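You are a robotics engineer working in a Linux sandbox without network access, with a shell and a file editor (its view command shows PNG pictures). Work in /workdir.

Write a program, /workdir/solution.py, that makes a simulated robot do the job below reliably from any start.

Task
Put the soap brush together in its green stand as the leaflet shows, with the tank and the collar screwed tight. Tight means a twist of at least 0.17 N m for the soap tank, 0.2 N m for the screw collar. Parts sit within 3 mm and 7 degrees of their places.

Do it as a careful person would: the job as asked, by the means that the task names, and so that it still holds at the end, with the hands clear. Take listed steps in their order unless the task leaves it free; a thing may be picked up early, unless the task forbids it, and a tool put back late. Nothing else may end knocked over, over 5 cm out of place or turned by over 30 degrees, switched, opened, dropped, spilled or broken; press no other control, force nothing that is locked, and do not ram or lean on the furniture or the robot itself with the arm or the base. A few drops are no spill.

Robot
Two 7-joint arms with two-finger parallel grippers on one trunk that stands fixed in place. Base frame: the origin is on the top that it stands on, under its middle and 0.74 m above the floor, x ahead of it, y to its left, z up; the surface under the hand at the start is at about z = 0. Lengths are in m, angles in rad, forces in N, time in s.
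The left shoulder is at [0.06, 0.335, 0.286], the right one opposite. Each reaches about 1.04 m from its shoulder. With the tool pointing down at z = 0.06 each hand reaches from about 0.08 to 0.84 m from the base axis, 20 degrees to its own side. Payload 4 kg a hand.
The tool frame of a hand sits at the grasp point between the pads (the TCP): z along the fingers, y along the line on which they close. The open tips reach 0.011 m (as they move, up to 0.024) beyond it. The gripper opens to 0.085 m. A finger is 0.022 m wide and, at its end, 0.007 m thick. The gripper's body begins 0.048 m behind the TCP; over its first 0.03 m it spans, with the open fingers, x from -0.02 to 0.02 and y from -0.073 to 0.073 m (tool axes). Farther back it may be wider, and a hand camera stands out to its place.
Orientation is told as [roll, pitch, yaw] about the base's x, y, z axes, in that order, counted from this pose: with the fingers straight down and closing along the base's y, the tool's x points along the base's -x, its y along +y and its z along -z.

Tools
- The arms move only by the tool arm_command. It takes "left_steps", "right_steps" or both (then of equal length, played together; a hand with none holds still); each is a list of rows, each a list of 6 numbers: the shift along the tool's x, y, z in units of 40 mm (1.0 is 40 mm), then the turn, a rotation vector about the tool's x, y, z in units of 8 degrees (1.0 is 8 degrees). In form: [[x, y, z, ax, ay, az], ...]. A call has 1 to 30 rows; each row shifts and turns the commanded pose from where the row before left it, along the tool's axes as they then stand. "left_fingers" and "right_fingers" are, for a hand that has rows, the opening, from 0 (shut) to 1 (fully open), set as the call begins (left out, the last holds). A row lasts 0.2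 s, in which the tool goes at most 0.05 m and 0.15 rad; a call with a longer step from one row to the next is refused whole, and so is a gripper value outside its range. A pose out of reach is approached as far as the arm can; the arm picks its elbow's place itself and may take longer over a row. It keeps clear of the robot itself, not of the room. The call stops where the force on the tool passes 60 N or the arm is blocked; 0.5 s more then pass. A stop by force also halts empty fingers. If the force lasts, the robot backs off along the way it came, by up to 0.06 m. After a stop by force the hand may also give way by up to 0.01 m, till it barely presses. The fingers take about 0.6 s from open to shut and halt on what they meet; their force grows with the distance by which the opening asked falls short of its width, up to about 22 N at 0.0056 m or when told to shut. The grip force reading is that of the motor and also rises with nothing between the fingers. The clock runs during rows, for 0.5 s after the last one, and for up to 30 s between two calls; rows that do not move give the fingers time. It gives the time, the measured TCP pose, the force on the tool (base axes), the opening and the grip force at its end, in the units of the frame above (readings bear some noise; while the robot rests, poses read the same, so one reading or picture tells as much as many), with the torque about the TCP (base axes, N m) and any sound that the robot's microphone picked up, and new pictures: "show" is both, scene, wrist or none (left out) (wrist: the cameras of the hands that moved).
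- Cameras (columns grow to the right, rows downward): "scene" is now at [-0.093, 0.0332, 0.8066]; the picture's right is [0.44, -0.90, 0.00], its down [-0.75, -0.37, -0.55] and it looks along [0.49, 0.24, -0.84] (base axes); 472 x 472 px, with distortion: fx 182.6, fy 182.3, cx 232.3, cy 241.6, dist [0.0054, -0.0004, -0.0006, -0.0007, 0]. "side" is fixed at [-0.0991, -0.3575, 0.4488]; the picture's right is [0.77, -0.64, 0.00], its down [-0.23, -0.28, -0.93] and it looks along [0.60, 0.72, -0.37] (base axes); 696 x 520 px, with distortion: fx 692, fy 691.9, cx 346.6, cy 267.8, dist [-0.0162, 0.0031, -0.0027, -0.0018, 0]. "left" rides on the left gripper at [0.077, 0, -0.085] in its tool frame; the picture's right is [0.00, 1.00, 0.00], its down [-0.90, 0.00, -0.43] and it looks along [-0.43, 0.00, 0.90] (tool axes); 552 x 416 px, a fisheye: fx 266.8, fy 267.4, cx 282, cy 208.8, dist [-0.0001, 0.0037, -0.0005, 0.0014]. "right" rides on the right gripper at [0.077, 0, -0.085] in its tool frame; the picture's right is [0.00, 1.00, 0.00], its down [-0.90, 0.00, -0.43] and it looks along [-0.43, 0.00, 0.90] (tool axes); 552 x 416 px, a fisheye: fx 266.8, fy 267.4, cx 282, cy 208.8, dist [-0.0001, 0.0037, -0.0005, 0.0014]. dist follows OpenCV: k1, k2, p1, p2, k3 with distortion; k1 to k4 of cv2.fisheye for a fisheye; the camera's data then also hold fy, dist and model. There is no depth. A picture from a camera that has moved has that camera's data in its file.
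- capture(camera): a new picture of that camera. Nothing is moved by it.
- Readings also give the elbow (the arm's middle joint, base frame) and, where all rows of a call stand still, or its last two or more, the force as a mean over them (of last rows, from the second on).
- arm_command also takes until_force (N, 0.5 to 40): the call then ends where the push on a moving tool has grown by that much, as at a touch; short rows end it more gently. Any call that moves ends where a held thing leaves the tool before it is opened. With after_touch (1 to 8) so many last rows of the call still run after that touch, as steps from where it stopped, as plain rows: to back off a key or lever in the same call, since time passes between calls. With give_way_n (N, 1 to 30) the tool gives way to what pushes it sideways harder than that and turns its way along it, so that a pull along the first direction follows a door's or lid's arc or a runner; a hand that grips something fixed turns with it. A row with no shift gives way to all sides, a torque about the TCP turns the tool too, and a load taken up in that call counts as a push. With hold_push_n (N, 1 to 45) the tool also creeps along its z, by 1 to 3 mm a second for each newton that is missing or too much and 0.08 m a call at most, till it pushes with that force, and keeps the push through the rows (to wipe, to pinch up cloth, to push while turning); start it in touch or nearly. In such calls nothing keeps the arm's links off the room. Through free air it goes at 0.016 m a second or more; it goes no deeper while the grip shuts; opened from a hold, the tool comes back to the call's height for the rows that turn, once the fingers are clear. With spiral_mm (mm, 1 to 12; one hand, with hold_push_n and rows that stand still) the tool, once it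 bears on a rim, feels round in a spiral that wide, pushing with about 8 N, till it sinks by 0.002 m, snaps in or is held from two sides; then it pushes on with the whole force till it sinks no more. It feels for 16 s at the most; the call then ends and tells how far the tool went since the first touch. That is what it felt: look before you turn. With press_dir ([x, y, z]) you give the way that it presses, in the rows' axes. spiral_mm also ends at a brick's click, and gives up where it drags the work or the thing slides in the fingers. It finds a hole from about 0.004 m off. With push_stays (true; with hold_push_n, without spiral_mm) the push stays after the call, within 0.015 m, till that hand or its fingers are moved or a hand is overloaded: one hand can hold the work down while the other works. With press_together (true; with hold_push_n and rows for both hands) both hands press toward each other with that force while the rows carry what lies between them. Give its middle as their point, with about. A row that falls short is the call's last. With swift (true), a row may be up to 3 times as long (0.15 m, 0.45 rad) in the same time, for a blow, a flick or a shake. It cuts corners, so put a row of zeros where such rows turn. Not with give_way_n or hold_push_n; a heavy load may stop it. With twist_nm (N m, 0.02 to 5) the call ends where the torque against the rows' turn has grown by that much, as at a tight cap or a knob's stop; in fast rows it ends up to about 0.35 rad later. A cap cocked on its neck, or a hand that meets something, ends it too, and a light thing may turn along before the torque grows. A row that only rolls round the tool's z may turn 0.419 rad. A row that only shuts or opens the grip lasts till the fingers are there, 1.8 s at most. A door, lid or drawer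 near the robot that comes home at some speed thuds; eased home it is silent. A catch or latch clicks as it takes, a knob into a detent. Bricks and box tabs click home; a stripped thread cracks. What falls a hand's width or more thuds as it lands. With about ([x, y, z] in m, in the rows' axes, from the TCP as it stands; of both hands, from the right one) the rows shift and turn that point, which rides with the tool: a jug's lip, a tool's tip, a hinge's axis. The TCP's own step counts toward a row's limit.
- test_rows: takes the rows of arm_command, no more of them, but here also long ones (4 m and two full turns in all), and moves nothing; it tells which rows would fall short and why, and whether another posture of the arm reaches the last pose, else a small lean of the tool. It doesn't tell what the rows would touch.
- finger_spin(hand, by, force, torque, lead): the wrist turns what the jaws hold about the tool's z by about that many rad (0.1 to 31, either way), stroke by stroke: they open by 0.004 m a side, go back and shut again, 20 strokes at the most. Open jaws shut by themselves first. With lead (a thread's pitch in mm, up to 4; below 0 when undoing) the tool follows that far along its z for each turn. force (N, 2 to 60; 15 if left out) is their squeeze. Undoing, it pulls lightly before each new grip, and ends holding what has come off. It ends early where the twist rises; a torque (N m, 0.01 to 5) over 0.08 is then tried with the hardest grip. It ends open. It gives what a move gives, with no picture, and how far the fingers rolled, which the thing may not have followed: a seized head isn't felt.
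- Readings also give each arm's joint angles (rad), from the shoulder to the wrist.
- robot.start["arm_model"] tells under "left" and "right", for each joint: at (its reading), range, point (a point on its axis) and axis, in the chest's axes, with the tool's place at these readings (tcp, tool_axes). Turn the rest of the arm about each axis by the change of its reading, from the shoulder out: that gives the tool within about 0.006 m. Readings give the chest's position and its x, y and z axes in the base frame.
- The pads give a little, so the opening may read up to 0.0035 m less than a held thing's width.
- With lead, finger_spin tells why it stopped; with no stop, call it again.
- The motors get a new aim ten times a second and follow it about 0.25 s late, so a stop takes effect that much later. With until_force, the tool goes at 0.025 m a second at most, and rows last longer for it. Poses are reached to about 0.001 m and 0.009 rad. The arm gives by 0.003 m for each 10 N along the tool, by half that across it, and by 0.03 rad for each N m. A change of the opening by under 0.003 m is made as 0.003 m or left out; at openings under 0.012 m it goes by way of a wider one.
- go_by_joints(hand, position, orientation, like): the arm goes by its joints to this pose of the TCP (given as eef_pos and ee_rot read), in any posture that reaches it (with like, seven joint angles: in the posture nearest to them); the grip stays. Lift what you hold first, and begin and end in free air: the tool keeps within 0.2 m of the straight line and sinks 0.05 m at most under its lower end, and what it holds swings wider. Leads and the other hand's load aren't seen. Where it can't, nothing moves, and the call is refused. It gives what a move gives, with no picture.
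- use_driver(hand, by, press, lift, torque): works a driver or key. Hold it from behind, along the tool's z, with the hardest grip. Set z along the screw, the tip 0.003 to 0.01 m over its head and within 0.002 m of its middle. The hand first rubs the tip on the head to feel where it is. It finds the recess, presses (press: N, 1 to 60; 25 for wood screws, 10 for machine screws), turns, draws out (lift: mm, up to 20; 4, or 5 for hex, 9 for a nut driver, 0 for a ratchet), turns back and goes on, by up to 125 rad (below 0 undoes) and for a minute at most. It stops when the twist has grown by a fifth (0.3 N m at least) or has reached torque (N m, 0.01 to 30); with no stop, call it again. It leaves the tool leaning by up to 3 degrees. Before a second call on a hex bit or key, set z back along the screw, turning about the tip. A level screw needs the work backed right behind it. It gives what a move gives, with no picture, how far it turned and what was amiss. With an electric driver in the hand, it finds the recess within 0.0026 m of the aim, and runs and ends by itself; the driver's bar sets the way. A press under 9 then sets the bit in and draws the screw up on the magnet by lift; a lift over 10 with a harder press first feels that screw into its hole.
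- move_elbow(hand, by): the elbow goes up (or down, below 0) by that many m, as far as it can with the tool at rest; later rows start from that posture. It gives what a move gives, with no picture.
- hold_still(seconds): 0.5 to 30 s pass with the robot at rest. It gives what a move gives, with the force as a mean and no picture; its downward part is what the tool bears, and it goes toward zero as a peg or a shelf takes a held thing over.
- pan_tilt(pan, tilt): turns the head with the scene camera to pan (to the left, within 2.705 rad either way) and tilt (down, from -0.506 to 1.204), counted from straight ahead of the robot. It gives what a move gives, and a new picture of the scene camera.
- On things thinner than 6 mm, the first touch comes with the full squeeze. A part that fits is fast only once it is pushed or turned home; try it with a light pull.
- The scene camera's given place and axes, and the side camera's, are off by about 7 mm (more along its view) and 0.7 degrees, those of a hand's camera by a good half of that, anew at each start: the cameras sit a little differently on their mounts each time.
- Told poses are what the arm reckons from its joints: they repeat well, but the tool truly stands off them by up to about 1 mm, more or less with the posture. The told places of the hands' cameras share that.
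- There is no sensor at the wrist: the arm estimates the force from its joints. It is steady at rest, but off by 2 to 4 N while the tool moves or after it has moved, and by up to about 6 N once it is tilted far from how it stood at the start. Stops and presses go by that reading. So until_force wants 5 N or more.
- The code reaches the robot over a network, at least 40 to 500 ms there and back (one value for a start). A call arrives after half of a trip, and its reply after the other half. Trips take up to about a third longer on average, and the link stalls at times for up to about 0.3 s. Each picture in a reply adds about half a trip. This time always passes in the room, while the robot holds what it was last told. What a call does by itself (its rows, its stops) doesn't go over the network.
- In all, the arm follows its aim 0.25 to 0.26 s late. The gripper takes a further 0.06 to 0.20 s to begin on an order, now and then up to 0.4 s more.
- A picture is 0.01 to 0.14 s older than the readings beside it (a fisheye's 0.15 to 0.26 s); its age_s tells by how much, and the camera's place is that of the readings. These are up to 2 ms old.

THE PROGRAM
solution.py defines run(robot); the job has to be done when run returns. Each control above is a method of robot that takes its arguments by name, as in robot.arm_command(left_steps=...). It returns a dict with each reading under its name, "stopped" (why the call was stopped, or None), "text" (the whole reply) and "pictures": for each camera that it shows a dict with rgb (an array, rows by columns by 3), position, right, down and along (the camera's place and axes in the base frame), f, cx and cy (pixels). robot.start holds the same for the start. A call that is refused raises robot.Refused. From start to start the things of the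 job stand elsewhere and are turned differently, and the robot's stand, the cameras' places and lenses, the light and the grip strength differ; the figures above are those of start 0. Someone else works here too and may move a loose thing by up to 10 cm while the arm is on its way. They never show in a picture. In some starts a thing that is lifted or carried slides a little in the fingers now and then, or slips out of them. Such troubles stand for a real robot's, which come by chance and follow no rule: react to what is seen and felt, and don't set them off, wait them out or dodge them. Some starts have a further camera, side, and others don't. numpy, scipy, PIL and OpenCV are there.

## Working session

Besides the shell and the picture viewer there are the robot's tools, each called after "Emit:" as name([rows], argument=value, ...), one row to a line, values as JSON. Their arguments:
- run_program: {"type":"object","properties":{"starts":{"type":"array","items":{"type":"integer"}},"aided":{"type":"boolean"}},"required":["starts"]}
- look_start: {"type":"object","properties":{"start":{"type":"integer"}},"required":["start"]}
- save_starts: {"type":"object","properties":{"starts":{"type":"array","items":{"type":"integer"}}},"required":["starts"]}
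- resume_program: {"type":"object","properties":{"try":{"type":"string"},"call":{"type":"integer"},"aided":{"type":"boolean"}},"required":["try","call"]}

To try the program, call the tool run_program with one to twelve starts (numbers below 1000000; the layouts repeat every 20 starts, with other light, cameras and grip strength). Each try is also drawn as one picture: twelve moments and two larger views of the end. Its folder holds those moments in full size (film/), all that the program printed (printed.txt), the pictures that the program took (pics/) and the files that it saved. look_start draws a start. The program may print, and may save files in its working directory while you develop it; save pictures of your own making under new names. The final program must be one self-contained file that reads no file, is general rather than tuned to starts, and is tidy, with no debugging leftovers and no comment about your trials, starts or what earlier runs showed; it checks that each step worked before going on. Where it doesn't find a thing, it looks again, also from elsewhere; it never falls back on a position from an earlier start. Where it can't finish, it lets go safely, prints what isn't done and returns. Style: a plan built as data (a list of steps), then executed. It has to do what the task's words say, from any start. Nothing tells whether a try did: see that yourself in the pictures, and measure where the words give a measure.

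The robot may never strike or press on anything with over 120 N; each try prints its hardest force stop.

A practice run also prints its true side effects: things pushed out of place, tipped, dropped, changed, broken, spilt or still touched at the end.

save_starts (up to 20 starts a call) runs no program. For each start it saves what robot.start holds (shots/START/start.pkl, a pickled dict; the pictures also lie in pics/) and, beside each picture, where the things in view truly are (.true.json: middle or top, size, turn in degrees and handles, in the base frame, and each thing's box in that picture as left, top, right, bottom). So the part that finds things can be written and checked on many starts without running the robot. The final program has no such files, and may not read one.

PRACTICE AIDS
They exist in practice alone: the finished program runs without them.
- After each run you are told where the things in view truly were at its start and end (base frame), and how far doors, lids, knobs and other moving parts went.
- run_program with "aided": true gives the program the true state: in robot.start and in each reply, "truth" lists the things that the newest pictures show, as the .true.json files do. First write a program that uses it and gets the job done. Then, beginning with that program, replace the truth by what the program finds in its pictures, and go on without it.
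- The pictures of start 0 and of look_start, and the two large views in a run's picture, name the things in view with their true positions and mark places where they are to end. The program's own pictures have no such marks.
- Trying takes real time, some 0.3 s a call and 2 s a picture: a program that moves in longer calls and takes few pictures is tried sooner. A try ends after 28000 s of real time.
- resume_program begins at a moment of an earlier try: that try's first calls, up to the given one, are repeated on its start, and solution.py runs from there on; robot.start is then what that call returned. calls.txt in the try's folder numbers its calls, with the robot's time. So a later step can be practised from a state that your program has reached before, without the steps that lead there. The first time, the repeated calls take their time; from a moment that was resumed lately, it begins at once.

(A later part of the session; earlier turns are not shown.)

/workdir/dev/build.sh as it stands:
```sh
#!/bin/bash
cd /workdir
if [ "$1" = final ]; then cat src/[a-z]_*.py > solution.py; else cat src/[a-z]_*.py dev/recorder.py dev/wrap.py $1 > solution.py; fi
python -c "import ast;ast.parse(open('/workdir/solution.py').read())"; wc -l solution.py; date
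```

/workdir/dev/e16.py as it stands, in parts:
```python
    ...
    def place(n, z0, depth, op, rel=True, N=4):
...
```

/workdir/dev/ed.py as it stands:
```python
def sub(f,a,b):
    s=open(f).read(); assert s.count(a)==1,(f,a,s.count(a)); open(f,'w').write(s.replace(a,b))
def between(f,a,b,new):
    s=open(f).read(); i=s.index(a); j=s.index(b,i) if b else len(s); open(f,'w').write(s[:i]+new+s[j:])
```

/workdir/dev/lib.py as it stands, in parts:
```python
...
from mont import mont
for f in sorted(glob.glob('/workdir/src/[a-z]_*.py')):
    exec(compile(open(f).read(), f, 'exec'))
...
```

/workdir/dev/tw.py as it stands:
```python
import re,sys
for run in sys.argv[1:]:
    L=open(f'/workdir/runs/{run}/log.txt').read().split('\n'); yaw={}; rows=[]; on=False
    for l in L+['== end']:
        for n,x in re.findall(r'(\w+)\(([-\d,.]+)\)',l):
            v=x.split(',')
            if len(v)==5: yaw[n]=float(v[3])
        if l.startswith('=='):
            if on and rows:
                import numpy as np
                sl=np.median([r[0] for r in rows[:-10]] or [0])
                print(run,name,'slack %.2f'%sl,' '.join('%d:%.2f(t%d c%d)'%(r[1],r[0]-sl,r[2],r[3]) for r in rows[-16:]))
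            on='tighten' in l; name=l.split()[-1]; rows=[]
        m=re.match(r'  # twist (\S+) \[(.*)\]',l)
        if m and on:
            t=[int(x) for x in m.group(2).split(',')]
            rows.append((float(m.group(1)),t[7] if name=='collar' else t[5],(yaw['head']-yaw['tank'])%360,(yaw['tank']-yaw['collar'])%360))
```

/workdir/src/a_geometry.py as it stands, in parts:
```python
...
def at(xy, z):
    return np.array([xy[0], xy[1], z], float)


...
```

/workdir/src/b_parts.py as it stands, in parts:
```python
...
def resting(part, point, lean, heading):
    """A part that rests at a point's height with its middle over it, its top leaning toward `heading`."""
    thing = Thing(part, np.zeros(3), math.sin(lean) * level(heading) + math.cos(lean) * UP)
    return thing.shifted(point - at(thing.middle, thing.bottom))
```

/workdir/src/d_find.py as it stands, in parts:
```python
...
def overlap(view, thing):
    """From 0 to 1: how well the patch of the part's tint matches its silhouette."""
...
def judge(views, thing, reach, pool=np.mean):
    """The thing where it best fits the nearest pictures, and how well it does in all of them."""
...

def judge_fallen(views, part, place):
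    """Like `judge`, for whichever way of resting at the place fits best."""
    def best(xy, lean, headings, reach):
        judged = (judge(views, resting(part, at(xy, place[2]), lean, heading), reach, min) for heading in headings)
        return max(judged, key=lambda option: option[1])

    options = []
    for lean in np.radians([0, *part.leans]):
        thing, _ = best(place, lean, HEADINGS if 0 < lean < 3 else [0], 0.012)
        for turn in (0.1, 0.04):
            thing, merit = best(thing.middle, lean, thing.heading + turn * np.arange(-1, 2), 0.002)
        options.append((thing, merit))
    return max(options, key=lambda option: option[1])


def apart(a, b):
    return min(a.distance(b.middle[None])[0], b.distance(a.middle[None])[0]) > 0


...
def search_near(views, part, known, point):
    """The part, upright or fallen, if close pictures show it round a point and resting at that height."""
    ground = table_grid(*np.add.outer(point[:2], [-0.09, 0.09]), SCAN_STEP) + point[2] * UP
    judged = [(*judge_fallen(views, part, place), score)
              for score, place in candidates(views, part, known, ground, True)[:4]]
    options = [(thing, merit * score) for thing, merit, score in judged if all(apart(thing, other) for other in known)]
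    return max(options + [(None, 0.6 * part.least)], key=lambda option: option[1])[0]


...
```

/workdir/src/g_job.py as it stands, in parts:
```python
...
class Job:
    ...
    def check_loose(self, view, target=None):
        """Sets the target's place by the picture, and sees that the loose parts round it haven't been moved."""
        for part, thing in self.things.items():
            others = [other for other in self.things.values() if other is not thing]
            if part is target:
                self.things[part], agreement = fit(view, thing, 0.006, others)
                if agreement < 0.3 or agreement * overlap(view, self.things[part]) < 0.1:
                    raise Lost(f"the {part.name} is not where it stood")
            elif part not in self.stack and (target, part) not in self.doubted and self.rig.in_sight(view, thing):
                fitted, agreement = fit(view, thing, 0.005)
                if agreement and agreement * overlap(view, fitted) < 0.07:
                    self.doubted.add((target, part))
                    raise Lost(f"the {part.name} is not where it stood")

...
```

```bash
cd /workdir && cat > /tmp/e.py <<'EOF'
exec(open('/workdir/dev/ed.py').read())
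A,B,C,E,F,M,P,G=['/workdir/src/'+x+'.py' for x in 'a_geometry b_parts c_view d_edges d_find e_motion f_plans g_job'.split()]
sub(B,'coils=6','coils=7')
sub(F,'''def judge_fallen(views, part, place):
    """Like `judge`, for whichever way of resting at the place fits best."""
    def best(xy, lean, headings, reach):
        judged = (judge(views, resting(part, at(xy, place[2]), lean, heading), reach, min) for heading in headings)''','''def judge_fallen(views, part, place):
    """Like `judge`, for whichever way of resting at the place fits best."""
    def poorest(merits):
        return min(merits) * len(merits) / len(views)

    def best(xy, lean, headings, reach):
        judged = (judge(views, resting(part, at(xy, place[2]), lean, heading), reach, poorest) for heading in headings)''')
sub(F,'''    options = [(thing, merit * score) for thing, merit, score in judged if all(apart(thing, other) for other in known)]
    return max(options + [(None, 0.6 * part.least)], key=lambda option: option[1])[0]''','''    options = [(thing, merit * math.sqrt(score)) for thing, merit, score in judged
               if all(apart(thing, other) for other in known)]
    return max(options + [(None, 0.47 * part.least)], key=lambda option: option[1])[0]''')
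sub(G,'''                if agreement < 0.3 or agreement * overlap(view, self.things[part]) < 0.1:''','''                if agreement * min(overlap(view, self.things[part]), 0.33) < (0.05 if thing.lies else 0.1):''')
EOF
python /tmp/e.py; dev/build.sh
```

```text
1774 solution.py
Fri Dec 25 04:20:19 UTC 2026
```

Emit:
run_program(starts=[124,125,126,127,128,129,130,131,132,133,134,135], aided=true)

```text
start 124: the program ran to its end; ended at 600 s after 316 calls; force stops 0; side effects: none; picture: runs/040_start124/film.png
truly, at the start (base frame, m): brush stand middle [0.27, 0.118, 0.011], turned 27.0 degrees; bristle head middle [0.379, 0.408, 0.019], turned 62.0 degrees; soap valve middle [0.221, 0.345, 0.013], turned -18.0 degrees; pump spring middle [0.156, 0.234, 0.013], turned 108.0 degrees; pump piston middle [0.319, 0.243, 0.014], turned 102.0 degrees; pump button middle [0.361, 0.135, 0.01], turned -84.0 degrees; soap tank middle [0.381, 0.275, 0.026], turned 74.0 degrees; screw collar middle [0.465, 0.099, 0.007], turned 15.0 degrees; caddy divider middle [0.328, -0.093, 0.081], turned 0.0 degrees; plate hoop middle [0.328, -0.123, 0.052], turned -90.0 degrees; pesto dip middle [0.534, 0.575, 0.024], turned -90.0 degrees; garlic dip middle [0.494, 0.645, 0.024], turned -90.0 degrees; plate hoop middle [0.328, -0.153, 0.052], turned -90.0 degrees; olive slice middle [0.411, 0.61, 0.021], turned -90.0 degrees; serving board middle [0.429, 0.61, 0.005], turned -90.0 degrees; plate hoop middle [0.328, -0.183, 0.052], turned -90.0 degrees
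truly, at the end (base frame, m): brush stand middle [0.27, 0.118, 0.011], turned 27.0 degrees; bristle head middle [0.271, 0.117, 0.025], turned 0.0 degrees; soap valve middle [0.271, 0.118, 0.047], turned -35.0 degrees; pump spring middle [0.272, 0.118, 0.063], turned 96.0 degrees; pump piston middle [0.271, 0.117, 0.08], turned 101.0 degrees; pump button middle [0.271, 0.117, 0.096], turned -102.0 degrees; soap tank middle [0.271, 0.117, 0.06], turned 73.0 degrees; screw collar middle [0.271, 0.117, 0.086], turned -31.0 degrees; salami slice middle [0.329, 0.61, 0.021], turned -90.0 degrees; olive slice middle [0.411, 0.61, 0.021], turned -90.0 degrees; drainer base middle [0.373, -0.475, 0.016], turned -90.0 degrees; plate hoop middle [0.328, -0.273, 0.052], turned -90.0 degrees; serving board middle [0.429, 0.61, 0.005], turned -90.0 degrees; garlic dip middle [0.494, 0.645, 0.024], turned -90.0 degrees; plate hoop middle [0.328, -0.243, 0.052], turned -90.0 degrees; pesto dip middle [0.534, 0.575, 0.024], turned -90.0 degrees
316 The brush is put together and screwed tight.
316 t=600 wall=1026

start 125: the program ran to its end; ended at 519 s after 286 calls; force stops 0; side effects: none; picture: runs/040_start125/film.png
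truly, at the start (base frame, m): brush stand middle [0.194, 0.067, 0.011], turned -75.0 degrees; bristle head middle [0.332, 0.272, 0.019], turned 37.0 degrees; soap valve middle [0.206, 0.195, 0.013], turned 69.0 degrees; pump spring middle [0.376, 0.148, 0.013], turned 133.0 degrees; pump piston middle [0.507, 0.273, 0.014], turned 105.0 degrees; pump button middle [0.475, 0.173, 0.01], turned -105.0 degrees; soap tank middle [0.272, -0.083, 0.026], turned -35.0 degrees; screw collar middle [0.284, 0.16, 0.007], turned -135.0 degrees; caddy divider middle [0.328, -0.193, 0.081], turned 0.0 degrees; plate hoop middle [0.328, -0.223, 0.052], turned -90.0 degrees; plate hoop middle [0.328, -0.253, 0.052], turned -90.0 degrees; plate hoop middle [0.328, -0.283, 0.052], turned -90.0 degrees; leaflet middle [0.637, 0.11, 0.133], turned -90.0 degrees; plate hoop middle [0.328, -0.313, 0.052], turned -90.0 degrees; salami slice middle [0.329, 0.51, 0.021], turned -90.0 degrees; olive slice middle [0.411, 0.51, 0.021], turned -90.0 degrees
truly, at the end (base frame, m): brush stand middle [0.195, 0.068, 0.011], turned -75.0 degrees; bristle head middle [0.196, 0.067, 0.025], turned -7.0 degrees; soap valve middle [0.196, 0.067, 0.047], turned 70.0 degrees; pump spring middle [0.195, 0.067, 0.063], turned 149.0 degrees; pump piston middle [0.196, 0.067, 0.08], turned 135.0 degrees; pump button middle [0.196, 0.067, 0.096], turned -136.0 degrees; soap tank middle [0.196, 0.067, 0.06], turned -19.0 degrees; screw collar middle [0.196, 0.067, 0.086], turned -163.0 degrees; plate hoop middle [0.328, -0.373, 0.052], turned -90.0 degrees; plate hoop middle [0.328, -0.343, 0.052], turned -90.0 degrees; plate hoop middle [0.328, -0.313, 0.052], turned -90.0 degrees; plate hoop middle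 [0.328, -0.283, 0.052], turned -90.0 degrees; salami slice middle [0.329, 0.51, 0.021], turned -90.0 degrees; drainer base middle [0.373, -0.575, 0.016], turned -90.0 degrees; olive slice middle [0.411, 0.51, 0.021], turned -90.0 degrees; plate hoop middle [0.328, -0.253, 0.052], turned -90.0 degrees
286 The brush is put together and screwed tight.
286 t=519 wall=900

start 126: the program ran to its end; ended at 716 s after 366 calls; force stops 0; side effects: none; picture: runs/040_start126/film.png
truly, at the start (base frame, m): brush stand middle [0.376, 0.261, 0.011], turned -146.0 degrees; bristle head middle [0.384, 0.135, 0.019], turned 70.0 degrees; soap valve middle [0.547, 0.413, 0.013], turned 152.0 degrees; pump spring middle [0.262, 0.09, 0.013], turned -19.0 degrees; pump piston middle [0.32, 0.063, 0.014], turned 144.0 degrees; pump button middle [0.4, 0.048, 0.01], turned 111.0 degrees; soap tank middle [0.15, 0.225, 0.026], turned 86.0 degrees; screw collar middle [0.252, 0.27, 0.007], turned 9.0 degrees; pesto dip middle [0.534, 0.525, 0.024], turned -90.0 degrees; garlic dip middle [0.494, 0.595, 0.024], turned -90.0 degrees; olive slice middle [0.411, 0.56, 0.021], turned -90.0 degrees; serving board middle [0.429, 0.56, 0.005], turned -90.0 degrees; caddy divider middle [0.328, -0.143, 0.081], turned 0.0 degrees; salami slice middle [0.329, 0.56, 0.021], turned -90.0 degrees; leaflet middle [0.599, 0.14, 0.133], turned -86.0 degrees; plate hoop middle [0.328, -0.173, 0.052], turned -90.0 degrees
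truly, at the end (base frame, m): brush stand middle [0.376, 0.261, 0.011], turned -146.0 degrees; bristle head middle [0.377, 0.262, 0.025], turned 103.0 degrees; soap valve middle [0.378, 0.263, 0.047], turned 121.0 degrees; pump spring middle [0.378, 0.263, 0.063], turned 53.0 degrees; pump piston middle [0.377, 0.263, 0.08], turned -172.0 degrees; pump button middle [0.377, 0.263, 0.096], turned 126.0 degrees; soap tank middle [0.377, 0.262, 0.06], turned 71.0 degrees; screw collar middle [0.377, 0.262, 0.086], turned -14.0 degrees; plate hoop middle [0.328, -0.323, 0.052], turned -90.0 degrees; salami slice middle [0.329, 0.56, 0.021], turned -90.0 degrees; plate hoop middle [0.328, -0.293, 0.052], turned -90.0 degrees; drainer base middle [0.373, -0.525, 0.016], turned -90.0 degrees; olive slice middle [0.411, 0.56, 0.021], turned -90.0 degrees; plate hoop middle [0.328, -0.263, 0.052], turned -90.0 degrees; garlic dip middle [0.494, 0.595, 0.024], turned -90.0 degrees; serving board middle [0.429, 0.56, 0.005], turned -90.0 degrees
75 Setback: the pump spring has slid in the fingers.
96 Setback: the pump spring is not where it stood.
366 The brush is put together and screwed tight.
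366 t=716 wall=1030

start 127: the program ran to its end; ended at 584 s after 283 calls; force stops 0; side effects: none; picture: runs/040_start127/film.png
truly, at the start (base frame, m): brush stand middle [0.151, 0.018, 0.011], turned -176.0 degrees; bristle head middle [0.362, 0.094, 0.019], turned 46.0 degrees; soap valve middle [0.322, 0.285, 0.013], turned -150.0 degrees; pump spring middle [0.448, 0.137, 0.013], turned -73.0 degrees; pump piston middle [0.36, 0.258, 0.014], turned -84.0 degrees; pump button middle [0.277, -0.026, 0.01], turned 101.0 degrees; soap tank middle [0.416, -0.012, 0.026], turned -8.0 degrees; screw collar middle [0.368, 0.187, 0.007], turned -66.0 degrees; olive slice middle [0.411, 0.51, 0.021], turned -90.0 degrees; salami slice middle [0.329, 0.51, 0.021], turned -90.0 degrees; serving board middle [0.429, 0.51, 0.005], turned -90.0 degrees; garlic dip middle [0.494, 0.545, 0.024], turned -90.0 degrees; pesto dip middle [0.534, 0.475, 0.024], turned -90.0 degrees; caddy divider middle [0.328, -0.193, 0.081], turned 0.0 degrees; leaflet middle [0.599, 0.064, 0.133], turned -84.0 degrees; plate hoop middle [0.328, -0.223, 0.052], turned -90.0 degrees
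truly, at the end (base frame, m): brush stand middle [0.151, 0.018, 0.011], turned -176.0 degrees; bristle head middle [0.151, 0.018, 0.025], turned 14.0 degrees; soap valve middle [0.151, 0.017, 0.047], turned 151.0 degrees; pump spring middle [0.151, 0.017, 0.063], turned -94.0 degrees; pump piston middle [0.151, 0.018, 0.08], turned -144.0 degrees; pump button middle [0.152, 0.018, 0.096], turned 115.0 degrees; soap tank middle [0.151, 0.018, 0.06], turned -24.0 degrees; screw collar middle [0.151, 0.018, 0.086], turned -63.0 degrees; plate hoop middle [0.328, -0.373, 0.052], turned -90.0 degrees; plate hoop middle [0.328, -0.343, 0.052], turned -90.0 degrees; plate hoop middle [0.328, -0.313, 0.052], turned -90.0 degrees; plate hoop middle [0.328, -0.283, 0.052], turned -90.0 degrees; salami slice middle [0.329, 0.51, 0.021], turned -90.0 degrees; drainer base middle [0.373, -0.575, 0.016], turned -90.0 degrees; olive slice middle [0.411, 0.51, 0.021], turned -90.0 degrees; plate hoop middle [0.328, -0.253, 0.052], turned -90.0 degrees
283 The brush is put together and screwed tight.
283 t=583 wall=1079

start 128: the program ran to its end; ended at 955 s after 476 calls; force stops 0; side effects: none; picture: runs/040_start128/film.png
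truly, at the start (base frame, m): brush stand middle [0.163, 0.209, 0.011], turned -77.0 degrees; bristle head middle [0.371, 0.431, 0.019], turned -171.0 degrees; soap valve middle [0.364, 0.199, 0.013], turned 85.0 degrees; pump spring middle [0.467, 0.287, 0.013], turned 158.0 degrees; pump piston middle [0.433, 0.375, 0.014], turned 70.0 degrees; pump button middle [0.19, 0.106, 0.01], turned -101.0 degrees; soap tank middle [0.326, 0.064, 0.026], turned 82.0 degrees; screw collar middle [0.443, 0.143, 0.007], turned 162.0 degrees; caddy divider middle [0.328, -0.093, 0.081], turned 0.0 degrees; plate hoop middle [0.328, -0.123, 0.052], turned -90.0 degrees; plate hoop middle [0.328, -0.153, 0.052], turned -90.0 degrees; plate hoop middle [0.328, -0.183, 0.052], turned -90.0 degrees; plate hoop middle [0.328, -0.213, 0.052], turned -90.0 degrees; hoop holder middle [0.328, -0.183, 0.026], turned -90.0 degrees; drain bung middle [0.226, -0.12, 0.013], turned -90.0 degrees; plate hoop middle [0.328, -0.243, 0.052], turned -90.0 degrees
truly, at the end (base frame, m): brush stand middle [0.163, 0.209, 0.011], turned -76.0 degrees; bristle head middle [0.163, 0.21, 0.025], turned -167.0 degrees; soap valve middle [0.164, 0.21, 0.047], turned 102.0 degrees; pump spring middle [0.163, 0.21, 0.063], turned 174.0 degrees; pump piston middle [0.164, 0.21, 0.08], turned 86.0 degrees; pump button middle [0.164, 0.21, 0.096], turned -103.0 degrees; soap tank middle [0.163, 0.21, 0.06], turned 110.0 degrees; screw collar middle [0.163, 0.21, 0.086], turned 171.0 degrees; salami slice middle [0.329, 0.61, 0.021], turned -90.0 degrees; olive slice middle [0.411, 0.61, 0.021], turned -90.0 degrees; drainer base middle [0.373, -0.475, 0.016], turned -90.0 degrees; plate hoop middle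 [0.328, -0.273, 0.052], turned -90.0 degrees; serving board middle [0.429, 0.61, 0.005], turned -90.0 degrees; garlic dip middle [0.494, 0.645, 0.024], turned -90.0 degrees; plate hoop middle [0.328, -0.243, 0.052], turned -90.0 degrees; pesto dip middle [0.534, 0.575, 0.024], turned -90.0 degrees
38 Setback: the bristle head is not where it stood.
317 Setback: the right hand fell short of its aim (stopped in row 1 (right hand): the held thing left the tool; the commanded pose is now the measured one).
476 The brush is put together and screwed tight.
476 t=955 wall=1356

start 129: the program ran to its end; ended at 507 s after 298 calls; force stops 0; side effects: none; picture: runs/040_start129/film.png
truly, at the start (base frame, m): brush stand middle [0.414, 0.328, 0.011], turned -69.0 degrees; bristle head middle [0.395, 0.111, 0.019], turned -11.0 degrees; soap valve middle [0.404, 0.04, 0.013], turned -152.0 degrees; pump spring middle [0.146, 0.204, 0.013], turned 0.0 degrees; pump piston middle [0.203, 0.141, 0.014], turned -123.0 degrees; pump button middle [0.405, 0.192, 0.01], turned -43.0 degrees; soap tank middle [0.276, -0.021, 0.026], turned -45.0 degrees; screw collar middle [0.315, 0.117, 0.007], turned 80.0 degrees; garlic dip middle [0.494, 0.595, 0.024], turned -90.0 degrees; olive slice middle [0.411, 0.56, 0.021], turned -90.0 degrees; pesto dip middle [0.534, 0.525, 0.024], turned -90.0 degrees; caddy divider middle [0.328, -0.143, 0.081], turned 0.0 degrees; serving board middle [0.429, 0.56, 0.005], turned -90.0 degrees; salami slice middle [0.329, 0.56, 0.021], turned -90.0 degrees; plate hoop middle [0.328, -0.173, 0.052], turned -90.0 degrees; plate hoop middle [0.328, -0.203, 0.052], turned -90.0 degrees
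truly, at the end (base frame, m): brush stand middle [0.412, 0.33, 0.011], turned -68.0 degrees; bristle head middle [0.411, 0.331, 0.025], turned 18.0 degrees; soap valve middle [0.411, 0.332, 0.047], turned -111.0 degrees; pump spring middle [0.411, 0.332, 0.063], turned -21.0 degrees; pump piston middle [0.411, 0.332, 0.08], turned -141.0 degrees; pump button middle [0.412, 0.332, 0.096], turned -34.0 degrees; soap tank middle [0.411, 0.331, 0.06], turned 15.0 degrees; screw collar middle [0.411, 0.331, 0.086], turned 93.0 degrees; plate hoop middle [0.328, -0.323, 0.052], turned -90.0 degrees; salami slice middle [0.329, 0.56, 0.021], turned -90.0 degrees; plate hoop middle [0.328, -0.293, 0.052], turned -90.0 degrees; drainer base middle [0.373, -0.525, 0.016], turned -90.0 degrees; olive slice middle [0.411, 0.56, 0.021], turned -90.0 degrees; plate hoop middle [0.328, -0.263, 0.052], turned -90.0 degrees; garlic dip middle [0.494, 0.595, 0.024], turned -90.0 degrees; serving board middle [0.429, 0.56, 0.005], turned -90.0 degrees
298 The brush is put together and screwed tight.
298 t=507 wall=930

start 130: the program ran to its end; ended at 683 s after 335 calls; force stops 0; side effects: none; picture: runs/040_start130/film.png
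truly, at the start (base frame, m): brush stand middle [0.13, 0.03, 0.011], turned -154.0 degrees; bristle head middle [0.416, 0.122, 0.019], turned -32.0 degrees; soap valve middle [0.456, 0.221, 0.013], turned 148.0 degrees; pump spring middle [0.476, 0.071, 0.013], turned -177.0 degrees; pump piston middle [0.355, -0.059, 0.014], turned 76.0 degrees; pump button middle [0.428, -0.018, 0.01], turned -179.0 degrees; soap tank middle [0.273, -0.045, 0.026], turned 156.0 degrees; screw collar middle [0.247, 0.115, 0.007], turned -80.0 degrees; caddy divider middle [0.328, -0.193, 0.081], turned 0.0 degrees; plate hoop middle [0.328, -0.223, 0.052], turned -90.0 degrees; plate hoop middle [0.328, -0.253, 0.052], turned -90.0 degrees; plate hoop middle [0.328, -0.283, 0.052], turned -90.0 degrees; plate hoop middle [0.328, -0.313, 0.052], turned -90.0 degrees; plate hoop middle [0.328, -0.343, 0.052], turned -90.0 degrees; short rail middle [0.458, -0.285, 0.005], turned -90.0 degrees; hoop holder middle [0.328, -0.283, 0.026], turned -90.0 degrees
truly, at the end (base frame, m): brush stand middle [0.13, 0.03, 0.011], turned -154.0 degrees; bristle head middle [0.129, 0.03, 0.025], turned -63.0 degrees; soap valve middle [0.129, 0.03, 0.047], turned 84.0 degrees; pump spring middle [0.128, 0.03, 0.063], turned 135.0 degrees; pump piston middle [0.129, 0.03, 0.08], turned 41.0 degrees; pump button middle [0.129, 0.031, 0.096], turned 148.0 degrees; soap tank middle [0.129, 0.03, 0.06], turned 140.0 degrees; screw collar middle [0.129, 0.03, 0.086], turned -125.0 degrees; plate hoop middle [0.328, -0.373, 0.052], turned -90.0 degrees; plate hoop middle [0.328, -0.343, 0.052], turned -90.0 degrees; plate hoop middle [0.328, -0.313, 0.052], turned -90.0 degrees; plate hoop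 middle [0.328, -0.283, 0.052], turned -90.0 degrees; salami slice middle [0.329, 0.51, 0.021], turned -90.0 degrees; drainer base middle [0.373, -0.575, 0.016], turned -90.0 degrees; plate hoop middle [0.328, -0.253, 0.052], turned -90.0 degrees; olive slice middle [0.411, 0.51, 0.021], turned -90.0 degrees
186 Setback: the pump button is not where it stood.
335 The brush is put together and screwed tight.
335 t=683 wall=1048

start 131: the program ran to its end; ended at 818 s after 439 calls; force stops 0; side effects: none; picture: runs/040_start131/film.png
truly, at the start (base frame, m): brush stand middle [0.186, 0.262, 0.011], turned -2.0 degrees; bristle head middle [0.352, 0.142, 0.019], turned 164.0 degrees; soap valve middle [0.324, 0.269, 0.013], turned -87.0 degrees; pump spring middle [0.505, 0.048, 0.013], turned 150.0 degrees; pump piston middle [0.394, 0.067, 0.014], turned -107.0 degrees; pump button middle [0.273, -0.024, 0.01], turned -122.0 degrees; soap tank middle [0.18, 0.042, 0.026], turned 142.0 degrees; screw collar middle [0.463, 0.238, 0.007], turned -36.0 degrees; caddy divider middle [0.328, -0.193, 0.081], turned 0.0 degrees; plate hoop middle [0.328, -0.223, 0.052], turned -90.0 degrees; olive slice middle [0.411, 0.51, 0.021], turned -90.0 degrees; garlic dip middle [0.494, 0.545, 0.024], turned -90.0 degrees; salami slice middle [0.329, 0.51, 0.021], turned -90.0 degrees; serving board middle [0.429, 0.51, 0.005], turned -90.0 degrees; leaflet middle [0.637, 0.11, 0.133], turned -90.0 degrees; pesto dip middle [0.534, 0.475, 0.024], turned -90.0 degrees
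truly, at the end (base frame, m): brush stand middle [0.187, 0.262, 0.011], turned -2.0 degrees; bristle head middle [0.187, 0.263, 0.025], turned -167.0 degrees; soap valve middle [0.187, 0.262, 0.047], turned -81.0 degrees; pump spring middle [0.187, 0.263, 0.063], turned 176.0 degrees; pump piston middle [0.187, 0.263, 0.08], turned -78.0 degrees; pump button middle [0.187, 0.263, 0.096], turned -93.0 degrees; soap tank middle [0.187, 0.263, 0.06], turned 142.0 degrees; screw collar middle [0.187, 0.263, 0.086], turned -19.0 degrees; plate hoop middle [0.328, -0.373, 0.052], turned -90.0 degrees; plate hoop middle [0.328, -0.343, 0.052], turned -90.0 degrees; plate hoop middle [0.328, -0.313, 0.052], turned -90.0 degrees; plate hoop middle [0.328, -0.283, 0.052], turned -90.0 degrees; salami slice middle [0.329, 0.51, 0.021], turned -90.0 degrees; drainer base middle [0.373, -0.575, 0.016], turned -90.0 degrees; olive slice middle [0.411, 0.51, 0.021], turned -90.0 degrees; plate hoop middle [0.328, -0.253, 0.052], turned -90.0 degrees
69 Setback: the pump spring is not where it stood.
132 Setback: the pump spring is not seen in its place.
439 The brush is put together and screwed tight.
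439 t=818 wall=1292

start 132: the program ran to its end; ended at 561 s after 327 calls; force stops 0; side effects: none; picture: runs/040_start132/film.png
truly, at the start (base frame, m): brush stand middle [0.244, 0.165, 0.011], turned 25.0 degrees; bristle head middle [0.316, 0.287, 0.019], turned 166.0 degrees; soap valve middle [0.249, 0.356, 0.013], turned 57.0 degrees; pump spring middle [0.383, 0.276, 0.013], turned 40.0 degrees; pump piston middle [0.429, 0.277, 0.014], turned -151.0 degrees; pump button middle [0.085, 0.22, 0.01], turned -93.0 degrees; soap tank middle [0.331, 0.041, 0.026], turned 174.0 degrees; screw collar middle [0.359, -0.033, 0.007], turned -17.0 degrees; caddy divider middle [0.278, -0.093, 0.081], turned 0.0 degrees; plate hoop middle [0.278, -0.123, 0.052], turned -90.0 degrees; plate hoop middle [0.278, -0.153, 0.052], turned -90.0 degrees; plate hoop middle [0.278, -0.183, 0.052], turned -90.0 degrees; leaflet middle [0.578, 0.226, 0.133], turned -92.0 degrees; plate hoop middle [0.278, -0.213, 0.052], turned -90.0 degrees; short rail middle [0.408, -0.185, 0.005], turned -90.0 degrees; hoop holder middle [0.278, -0.183, 0.026], turned -90.0 degrees
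truly, at the end (base frame, m): brush stand middle [0.243, 0.165, 0.011], turned 25.0 degrees; bristle head middle [0.242, 0.165, 0.025], turned 162.0 degrees; soap valve middle [0.242, 0.165, 0.047], turned 50.0 degrees; pump spring middle [0.241, 0.165, 0.063], turned 49.0 degrees; pump piston middle [0.241, 0.165, 0.08], turned -157.0 degrees; pump button middle [0.242, 0.164, 0.096], turned -112.0 degrees; soap tank middle [0.242, 0.165, 0.06], turned -175.0 degrees; screw collar middle [0.242, 0.165, 0.086], turned -17.0 degrees; olive slice middle [0.361, 0.61, 0.021], turned -90.0 degrees; salami slice middle [0.279, 0.61, 0.021], turned -90.0 degrees; drainer base middle [0.323, -0.475, 0.016], turned -90.0 degrees; garlic dip middle [0.444, 0.645, 0.024], turned -90.0 degrees; serving board middle [0.379, 0.61, 0.005], turned -90.0 degrees; plate hoop middle [0.278, -0.273, 0.052], turned -90.0 degrees; pesto dip middle [0.484, 0.575, 0.024], turned -90.0 degrees; leaflet middle [0.587, -0.475, 0.133], turned -90.0 degrees
327 The brush is put together and screwed tight.
327 t=561 wall=1022

start 133: the program ran to its end; ended at 695 s after 335 calls; force stops 0; side effects: none; picture: runs/040_start133/film.png
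truly, at the start (base frame, m): brush stand middle [0.465, 0.295, 0.011], turned -95.0 degrees; bristle head middle [0.36, 0.255, 0.019], turned 49.0 degrees; soap valve middle [0.284, 0.233, 0.013], turned 62.0 degrees; pump spring middle [0.34, 0.066, 0.013], turned -41.0 degrees; pump piston middle [0.223, -0.031, 0.014], turned -30.0 degrees; pump button middle [0.369, -0.049, 0.01], turned 137.0 degrees; soap tank middle [0.255, 0.122, 0.026], turned 71.0 degrees; screw collar middle [0.343, 0.136, 0.007], turned 90.0 degrees; garlic dip middle [0.494, 0.545, 0.024], turned -90.0 degrees; pesto dip middle [0.534, 0.475, 0.024], turned -90.0 degrees; olive slice middle [0.411, 0.51, 0.021], turned -90.0 degrees; serving board middle [0.429, 0.51, 0.005], turned -90.0 degrees; salami slice middle [0.329, 0.51, 0.021], turned -90.0 degrees; caddy divider middle [0.328, -0.193, 0.081], turned 0.0 degrees; leaflet middle [0.637, 0.11, 0.133], turned -90.0 degrees; plate hoop middle [0.328, -0.223, 0.052], turned -90.0 degrees
truly, at the end (base frame, m): brush stand middle [0.465, 0.295, 0.011], turned -94.0 degrees; bristle head middle [0.465, 0.296, 0.025], turned 64.0 degrees; soap valve middle [0.465, 0.297, 0.047], turned 80.0 degrees; pump spring middle [0.465, 0.297, 0.063], turned 6.0 degrees; pump piston middle [0.465, 0.297, 0.08], turned 31.0 degrees; pump button middle [0.466, 0.296, 0.096], turned 177.0 degrees; soap tank middle [0.465, 0.296, 0.06], turned 116.0 degrees; screw collar middle [0.465, 0.296, 0.086], turned 98.0 degrees; plate hoop middle [0.328, -0.373, 0.052], turned -90.0 degrees; plate hoop middle [0.328, -0.343, 0.052], turned -90.0 degrees; plate hoop middle [0.328, -0.313, 0.052], turned -90.0 degrees; plate hoop middle [0.328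, -0.283, 0.052], turned -90.0 degrees; salami slice middle [0.329, 0.51, 0.021], turned -90.0 degrees; drainer base middle [0.373, -0.575, 0.016], turned -90.0 degrees; olive slice middle [0.411, 0.51, 0.021], turned -90.0 degrees; plate hoop middle [0.328, -0.253, 0.052], turned -90.0 degrees
206 Setback: the screw collar is not where it stood.
335 The brush is put together and screwed tight.
335 t=694 wall=1151

start 134: the program ran to its end; ended at 617 s after 324 calls; force stops 0; side effects: none; picture: runs/040_start134/film.png
truly, at the start (base frame, m): brush stand middle [0.217, 0.182, 0.011], turned -4.0 degrees; bristle head middle [0.231, 0.081, 0.019], turned -161.0 degrees; soap valve middle [0.443, 0.158, 0.013], turned -15.0 degrees; pump spring middle [0.299, 0.255, 0.013], turned 177.0 degrees; pump piston middle [0.337, -0.033, 0.014], turned -104.0 degrees; pump button middle [0.3, 0.203, 0.01], turned 115.0 degrees; soap tank middle [0.402, 0.092, 0.026], turned -11.0 degrees; screw collar middle [0.216, -0.107, 0.007], turned 157.0 degrees; pesto dip middle [0.484, 0.475, 0.024], turned -90.0 degrees; garlic dip middle [0.444, 0.545, 0.024], turned -90.0 degrees; olive slice middle [0.361, 0.51, 0.021], turned -90.0 degrees; caddy divider middle [0.278, -0.193, 0.081], turned 0.0 degrees; serving board middle [0.379, 0.51, 0.005], turned -90.0 degrees; leaflet middle [0.573, 0.126, 0.133], turned -90.0 degrees; salami slice middle [0.279, 0.51, 0.021], turned -90.0 degrees; plate hoop middle [0.278, -0.223, 0.052], turned -90.0 degrees
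truly, at the end (base frame, m): brush stand middle [0.217, 0.182, 0.011], turned -4.0 degrees; bristle head middle [0.216, 0.182, 0.025], turned -162.0 degrees; soap valve middle [0.216, 0.182, 0.047], turned 0.0 degrees; pump spring middle [0.216, 0.182, 0.063], turned 177.0 degrees; pump piston middle [0.216, 0.182, 0.08], turned -74.0 degrees; pump button middle [0.216, 0.183, 0.096], turned 129.0 degrees; soap tank middle [0.216, 0.182, 0.06], turned 4.0 degrees; screw collar middle [0.216, 0.182, 0.086], turned 157.0 degrees; plate hoop middle [0.278, -0.373, 0.052], turned -90.0 degrees; plate hoop middle [0.278, -0.343, 0.052], turned -90.0 degrees; plate hoop middle [0.278, -0.313, 0.052], turned -90.0 degrees; plate hoop middle [0.278, -0.283, 0.052], turned -90.0 degrees; drainer base middle [0.323, -0.575, 0.016], turned -90.0 degrees; garlic dip middle [0.444, 0.545, 0.024], turned -90.0 degrees; olive slice middle [0.361, 0.51, 0.021], turned -90.0 degrees; salami slice middle [0.279, 0.51, 0.021], turned -90.0 degrees
324 The brush is put together and screwed tight.
324 t=617 wall=1067

start 135: the program ran to its end; ended at 586 s after 283 calls; force stops 0; side effects: none; picture: runs/040_start135/film.png
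truly, at the start (base frame, m): brush stand middle [0.337, -0.042, 0.011], turned -22.0 degrees; bristle head middle [0.296, 0.29, 0.019], turned 111.0 degrees; soap valve middle [0.454, 0.18, 0.013], turned -134.0 degrees; pump spring middle [0.508, 0.182, 0.013], turned 73.0 degrees; pump piston middle [0.288, 0.21, 0.014], turned -166.0 degrees; pump button middle [0.364, 0.168, 0.01], turned 179.0 degrees; soap tank middle [0.367, 0.102, 0.026], turned -18.0 degrees; screw collar middle [0.238, 0.057, 0.007], turned -11.0 degrees; caddy divider middle [0.328, -0.193, 0.081], turned 0.0 degrees; plate hoop middle [0.328, -0.223, 0.052], turned -90.0 degrees; plate hoop middle [0.328, -0.253, 0.052], turned -90.0 degrees; plate hoop middle [0.328, -0.283, 0.052], turned -90.0 degrees; leaflet middle [0.637, 0.11, 0.133], turned -90.0 degrees; pesto dip middle [0.534, 0.475, 0.024], turned -90.0 degrees; short rail middle [0.458, -0.285, 0.005], turned -90.0 degrees; plate hoop middle [0.328, -0.313, 0.052], turned -90.0 degrees
truly, at the end (base frame, m): brush stand middle [0.337, -0.042, 0.011], turned -22.0 degrees; bristle head middle [0.339, -0.042, 0.025], turned 96.0 degrees; soap valve middle [0.339, -0.042, 0.047], turned -132.0 degrees; pump spring middle [0.339, -0.041, 0.063], turned 67.0 degrees; pump piston middle [0.339, -0.041, 0.08], turned 164.0 degrees; pump button middle [0.339, -0.042, 0.096], turned 162.0 degrees; soap tank middle [0.339, -0.042, 0.06], turned -33.0 degrees; screw collar middle [0.339, -0.042, 0.086], turned -37.0 degrees; plate hoop middle [0.328, -0.373, 0.052], turned -90.0 degrees; plate hoop middle [0.328, -0.343, 0.052], turned -90.0 degrees; plate hoop middle [0.328, -0.313, 0.052], turned -90.0 degrees; plate hoop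 middle [0.328, -0.283, 0.052], turned -90.0 degrees; drainer base middle [0.373, -0.575, 0.016], turned -90.0 degrees; salami slice middle [0.329, 0.51, 0.021], turned -90.0 degrees; long rail middle [0.226, -0.41, 0.005], turned -90.0 degrees; olive slice middle [0.411, 0.51, 0.021], turned -90.0 degrees
283 The brush is put together and screwed tight.
283 t=586 wall=973
```

```bash
cd /workdir; python dev/tw.py runs/040_* 2>&1 | cut -c1-200 | tail -30; grep -n "PRINT\|judge_fallen\|search_near\|== seek\|spring(\|check_loose\|misfit" runs/040_start126/log.txt | cut -c1-200 | sed -n 8,40p
```

```text
Traceback (most recent call last):
  File "/workdir/dev/tw.py", line 3, in <module>
    L=open(f'/workdir/runs/{run}/log.txt').read().split('\n'); yaw={}; rows=[]; on=False
      ~~~~^^^^^^^^^^^^^^^^^^^^^^^^^^^^^^^^
FileNotFoundError: [Errno 2] No such file or directory: '/workdir/runs/runs/040_start124/log.txt'
94:  # check_loose [-1.1 -0.2  0. ]
97:  # check_loose [-0.   0.2  0. ]
99:72 t128 arm l 2 fingers=0 262.2 90.8 36.1 r 0.0 -0.002 3.138 F 0.6 -0.8 0.9 Tz -0.03 w 0.0128 22.0 q3 -0.003   spring(262,91,13,-21,1)
100:73 t129 arm l 2  262.6 89.8 111.8 r 0.0 -0.002 3.138 F 0.6 0.8 0.4 Tz -0.05 w 0.0128 22.7 q3 -0.002   spring(262,90,89,-21,1)
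102:74 t132 arm l 9  340.5 241.7 125.1 r -0.003 0.004 -2.616 F 1.4 -0.8 0.8 Tz 0.09 w 0.0128 23.0 q3 0.194   spring(340,242,103,9,1)
103:75 PIC left insert pump spring wall 169 spring(340,241,103,9,1)
104:  # misfit 1.26
105:PRINT Setback: the pump spring has slid in the fingers.
109:78 t137 arm l 2 force=20 340.4 241.7 170.3 r -0.003 0.004 -2.618 F 1.1 -0.1 0.4 Tz 0.11 w 0.0128 22.9 q3 0.204   spring(340,241,148,9,1)
111:79 t141 arm l 6  380.5 159.9 95.8 r 0.0 -0.004 -2.094 F 2.5 0.9 0.3 Tz 0.04 w 0.0128 23.2 q3 0.243   spring(380,159,74,39,1)
112:80 t143 arm l 1 force=8 379.7 160.1 56.9 r 0.0 -0.005 -2.094 F 1.3 -1.3 0.5 Tz 0.1 w 0.0128 23.2 q3 0.202   spring(379,160,35,38,1)
113:81 t146 arm l 10 force=6 380.0 160.1 34.7 r 0.0 -0.005 -2.094 F 0.7 0.2 1.9 Tz -0.04 w 0.0128 23.0 q3 0.176 STOP in row 10 (left hand): force  spring(380,160,13,38,1)
115:82 t148 arm l 2 fingers=0.339 380.0 160.1 34.7 r 0.0 -0.005 -2.094 F 1.1 0.0 1.4 Tz -0.03 w 0.0291 0.1 q3 0.176   spring(380,159,13,38,0)
117:== seek pump spring
122:  # judge_fallen pump spring [-0.5  0.3  0. ] l0 h0 0.34
123:  # judge_fallen pump spring [38.4 16.5  0. ] l0 h0 0.00
124:  # judge_fallen pump spring [ 4.6 71.2 -6.4] l90 h-103 0.02
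125:  # judge_fallen pump spring [-5.6 66.6  0. ] l0 h0 0.03
126:  # search_near [-0.5  0.3  0. ] l0 h0
136:  # check_loose [-1.3 -0.7  0. ]
137:95 t181 arm r 3 fingers=0.458 379.3 158.3 62.8 r -0.002 0.0 -2.355 F -0.2 0.5 1.3 Tz -0.07 w 0.0384 0.0 q3 -0.009   spring(437,150,13,38,0)
138:96 PIC right pick pump spring wall 226 spring(442,149,13,38,0)
139:PRINT Setback: the pump spring is not where it stood.
188:== seek pump spring
196:  # judge_fallen pump spring [-0.1  0.2  0. ] l0 h0 0.52
197:  # judge_fallen pump spring [67.1 94.6 -6.4] l90 h0 0.04
198:  # judge_fallen pump spring [71.3 66.5 -6.4] l90 h-2 0.04
199:  # judge_fallen pump spring [68.9 16.4 -6.4] l90 h15 0.03
200:  # search_near [-0.1  0.2  0. ] l0 h0
209:  # check_loose [-0.1  0.   0. ]
212:  # check_loose [0.3 0.4 0. ]
215:152 t316 arm l 2  441.8 149.1 112.5 r -0.004 0.0 0.526 F 0.3 0.1 0.6 Tz 0.04 w 0.0136 23.3 q3 -0.026   spring(442,149,89,38,0)
217:153 t318 arm l 9  403.8 290.6 124.9 r 0.0 -0.004 0.787 F 0.2 -0.2 1.7 Tz 0.03 w 0.0136 22.8 q3 0.061   spring(404,291,102,53,0)
```

```bash
cd /workdir && awk '/^12[3-9] |^13[0-9] /{f=1} f{print; n++} n>22{exit}' runs/040_start131/log.txt | cut -c1-260; grep -n "PRINT\|judge_fallen\|search_near\|== seek\|spring(\|choose_lift" runs/040_start131/log.txt | cut -c1-200 | sed -n 14,60p
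```

```text
123 t232 arm r 2 force=8 fingers=0.316 458.7 -35.8 36.5 r 0.001 0.0 -2.094 F -1.4 0.6 2.1 Tz 0.09 w 0.0264 0.0 q3 -0.002   
124 t233 arm r 2 fingers=0 458.7 -35.8 36.6 r 0.003 0.0 -2.094 F -1.4 0.6 2.1 Tz 0.08 w 0.0136 34.8 q3 -0.002   spring(459,-35,13,148,0)
125 t234 arm r 2  458.7 -36.6 112.1 r 0.003 0.002 -2.094 F -1.2 -0.3 0.8 Tz 0.1 w 0.0136 34.7 q3 -0.009   spring(459,-36,89,148,0)
== insert pump spring
126 t238 arm r 19  187.6 221.7 124.7 r 0.002 -0.003 -1.571 F -1.0 0.6 0.7 Tz -0.03 w 0.0136 34.5 q3 -0.152   spring(188,222,101,178,0)
127 PIC right insert pump spring wall 283 
  # misfit 1.06
  # fit_stacked bristle head [ 0.2 -0.5  0. ] 0.69 0.82
128 t240 arm r 2  187.7 261.5 106.4 r 0.002 -0.003 -1.571 F -1.1 0.3 0.5 Tz -0.06 w 0.0136 35.0 q3 -0.147   spring(188,262,83,178,0)
129 t242 arm r 10 force=6 188.4 262.1 86.1 r 0.002 -0.002 -1.571 F -2.1 -0.8 5.9 Tz 0.11 w 0.0136 34.7 q3 -0.145   valve(188,262,46,-73,0) spring(188,262,63,178,0)
== release 
130 t244 arm r 2 fingers=0.348 188.4 262.1 86.3 r 0.0 -0.002 -1.571 F -1.5 0.1 1.1 Tz 0.11 w 0.0296 0.0 q3 -0.145   valve(188,262,47,-73,0)
131 t245 arm r 2  188.4 260.9 155.0 r 0.0 -0.002 -1.572 F -1.7 0.7 0.5 Tz 0.09 w 0.0296 0.1 q3 -0.157   
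132 PIC right release  wall 292 
  # fit_stacked bristle head [-0.3 -0.5  0. ] 0.50 0.71
  # fit_stacked pump spring [0.  3.6 0. ] 0.47 0.30
PRINT Setback: the pump spring is not seen in its place.
== let_go 
133 t247 arm r 2 fingers=0.513 188.2 261.4 154.8 r 0.0 -0.002 -1.571 F -0.6 -0.1 1.4 Tz 0.11 w 0.0436 0.0 q3 -0.157   
134 t248 arm r 1 force=20 188.3 261.1 170.0 r 0.0 -0.002 -1.571 F -1.5 0.5 0.3 Tz -0.08 w 0.0436 0.1 q3 -0.159   
135 t250 go_ r 0  445.4 18.7 253.8 r 0.024 -0.001 -2.547 F -1.7 0.7 2.0 Tz 0.13 w 0.0436 0.0 q3 -0.094   
136 t253 go_ r 0  475.3 -284.2 311.3 r 0.019 0.012 2.742 F -0.8 -0.1 0.0 Tz 0.08 w 0.0436 0.0 q3 -0.042   
137 t255 go_ r 0  329.7 -480.2 340.2 r 0.0 -0.002 1.742 F -0.6 0.6 0.5 Tz 0.01 w 0.0436 0.0 q3 0.089   
174:126 t238 arm r 19  187.6 221.7 124.7 r 0.002 -0.003 -1.571 F -1.0 0.6 0.7 Tz -0.03 w 0.0136 34.5 q3 -0.152   spring(188,222,101,178,0)
178:128 t240 arm r 2  187.7 261.5 106.4 r 0.002 -0.003 -1.571 F -1.1 0.3 0.5 Tz -0.06 w 0.0136 35.0 q3 -0.147   spring(188,262,83,178,0)
179:129 t242 arm r 10 force=6 188.4 262.1 86.1 r 0.002 -0.002 -1.571 F -2.1 -0.8 5.9 Tz 0.11 w 0.0136 34.7 q3 -0.145   valve(188,262,46,-73,0) spring(188,262,63,178,0)
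186:PRINT Setback: the pump spring is not seen in its place.
256:185 t352 arm r 11 force=6 188.2 263.0 92.7 r -0.002 -0.004 -1.572 F -1.3 -0.5 2.8 Tz 0.07 w 0.0188 34.5 q3 -0.154 STOP in row 11 (right hand): force  valve(188,263,46,-73,0) spring(188,263,63,178,
283:201 t380 arm r 28 force=6 187.7 262.1 82.0 r 0.0 -0.002 -1.571 F -1.5 -1.1 0.8 Tz 0.05 w 0.0516 34.9 q3 -0.003 STOP in row 28 (right hand): force  stand(187,263,11,-2,0) head(188,263,26,-167,0) va
285:202 t381 arm r 2 fingers=0.795 187.7 262.4 82.6 r 0.0 -0.002 -1.571 F -0.6 -1.5 1.7 Tz 0.09 w 0.0676 0.1 q3 -0.003   head(188,263,25,-166,0) valve(187,263,47,-81,0) spring(187,263,63,176,0) piston
430:283 t532 arm r 1 nm=0.6 187.4 262.9 88.8 r -0.002 -0.002 0.663 F -0.7 -0.8 3.8 Tz 0.38 w 0.0516 34.2 q3 0.051   spring(187,263,63,175,0) piston(187,264,80,-79,0) tank(187,263,60,143,0)
432:284 t534 arm r 5 fingers=0.772 187.5 262.5 88.3 r -0.002 -0.002 1.173 F -0.3 -0.8 0.1 Tz 0.07 w 0.0656 0.0 q3 -0.054   head(187,263,25,-166,0) valve(187,262,46,-81,0) spring(187,263,63,176,0) pist
434:285 t535 arm r 2 nm=0.6 fingers=0 187.5 263.0 89.1 r -0.002 -0.004 1.11 F -1.0 -1.1 2.2 Tz 0.61 w 0.0512 34.0 q3 -0.042   head(187,263,25,-167,0) valve(187,262,46,-82,0) spring(187,263,63,175,0) p
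440:288 t539 arm r 3 fingers=0.772 187.6 262.9 168.7 r -0.002 -0.005 1.091 F -2.2 1.2 0.6 Tz 0.1 w 0.0652 0.0 q3 -0.063   head(187,263,25,-166,0) valve(187,262,47,-81,0) spring(187,263,63,176,0) pisto
651:415 t772 arm r 1 nm=0.6 187.6 262.6 103.2 r 0.003 -0.002 0.635 F -2.4 0.2 3.6 Tz 0.24 w 0.044 34.4 q3 0.068   valve(187,263,46,-81,0) spring(187,263,63,175,0) piston(187,264,80,-79,0) collar(187,2
653:416 t774 arm r 5 fingers=0.676 188.1 262.7 103.4 r 0.002 -0.002 1.173 F -2.4 -0.3 0.1 Tz 0.05 w 0.058 0.1 q3 -0.056   valve(187,262,47,-81,0) spring(187,263,63,176,0) piston(187,263,80,-78,0) butt
655:417 t776 arm r 2 nm=0.6 fingers=0 187.7 262.8 103.2 r 0.001 -0.002 1.101 F -3.0 -0.5 4.6 Tz 0.37 w 0.0436 34.5 q3 -0.042   valve(187,263,46,-82,0) spring(187,263,63,175,0) piston(187,263,80,-79,0)
669:424 t784 arm r 4 fingers=0.676 187.8 262.7 182.6 r 0.002 -0.002 0.955 F -1.1 0.0 1.0 Tz 0.09 w 0.0576 0.0 q3 -0.003   valve(187,262,47,-81,0) spring(187,263,63,176,0) piston(187,263,80,-78,0) butt
687:PRINT The brush is put together and screwed tight.
688:PRINT t=818 wall=1292
```

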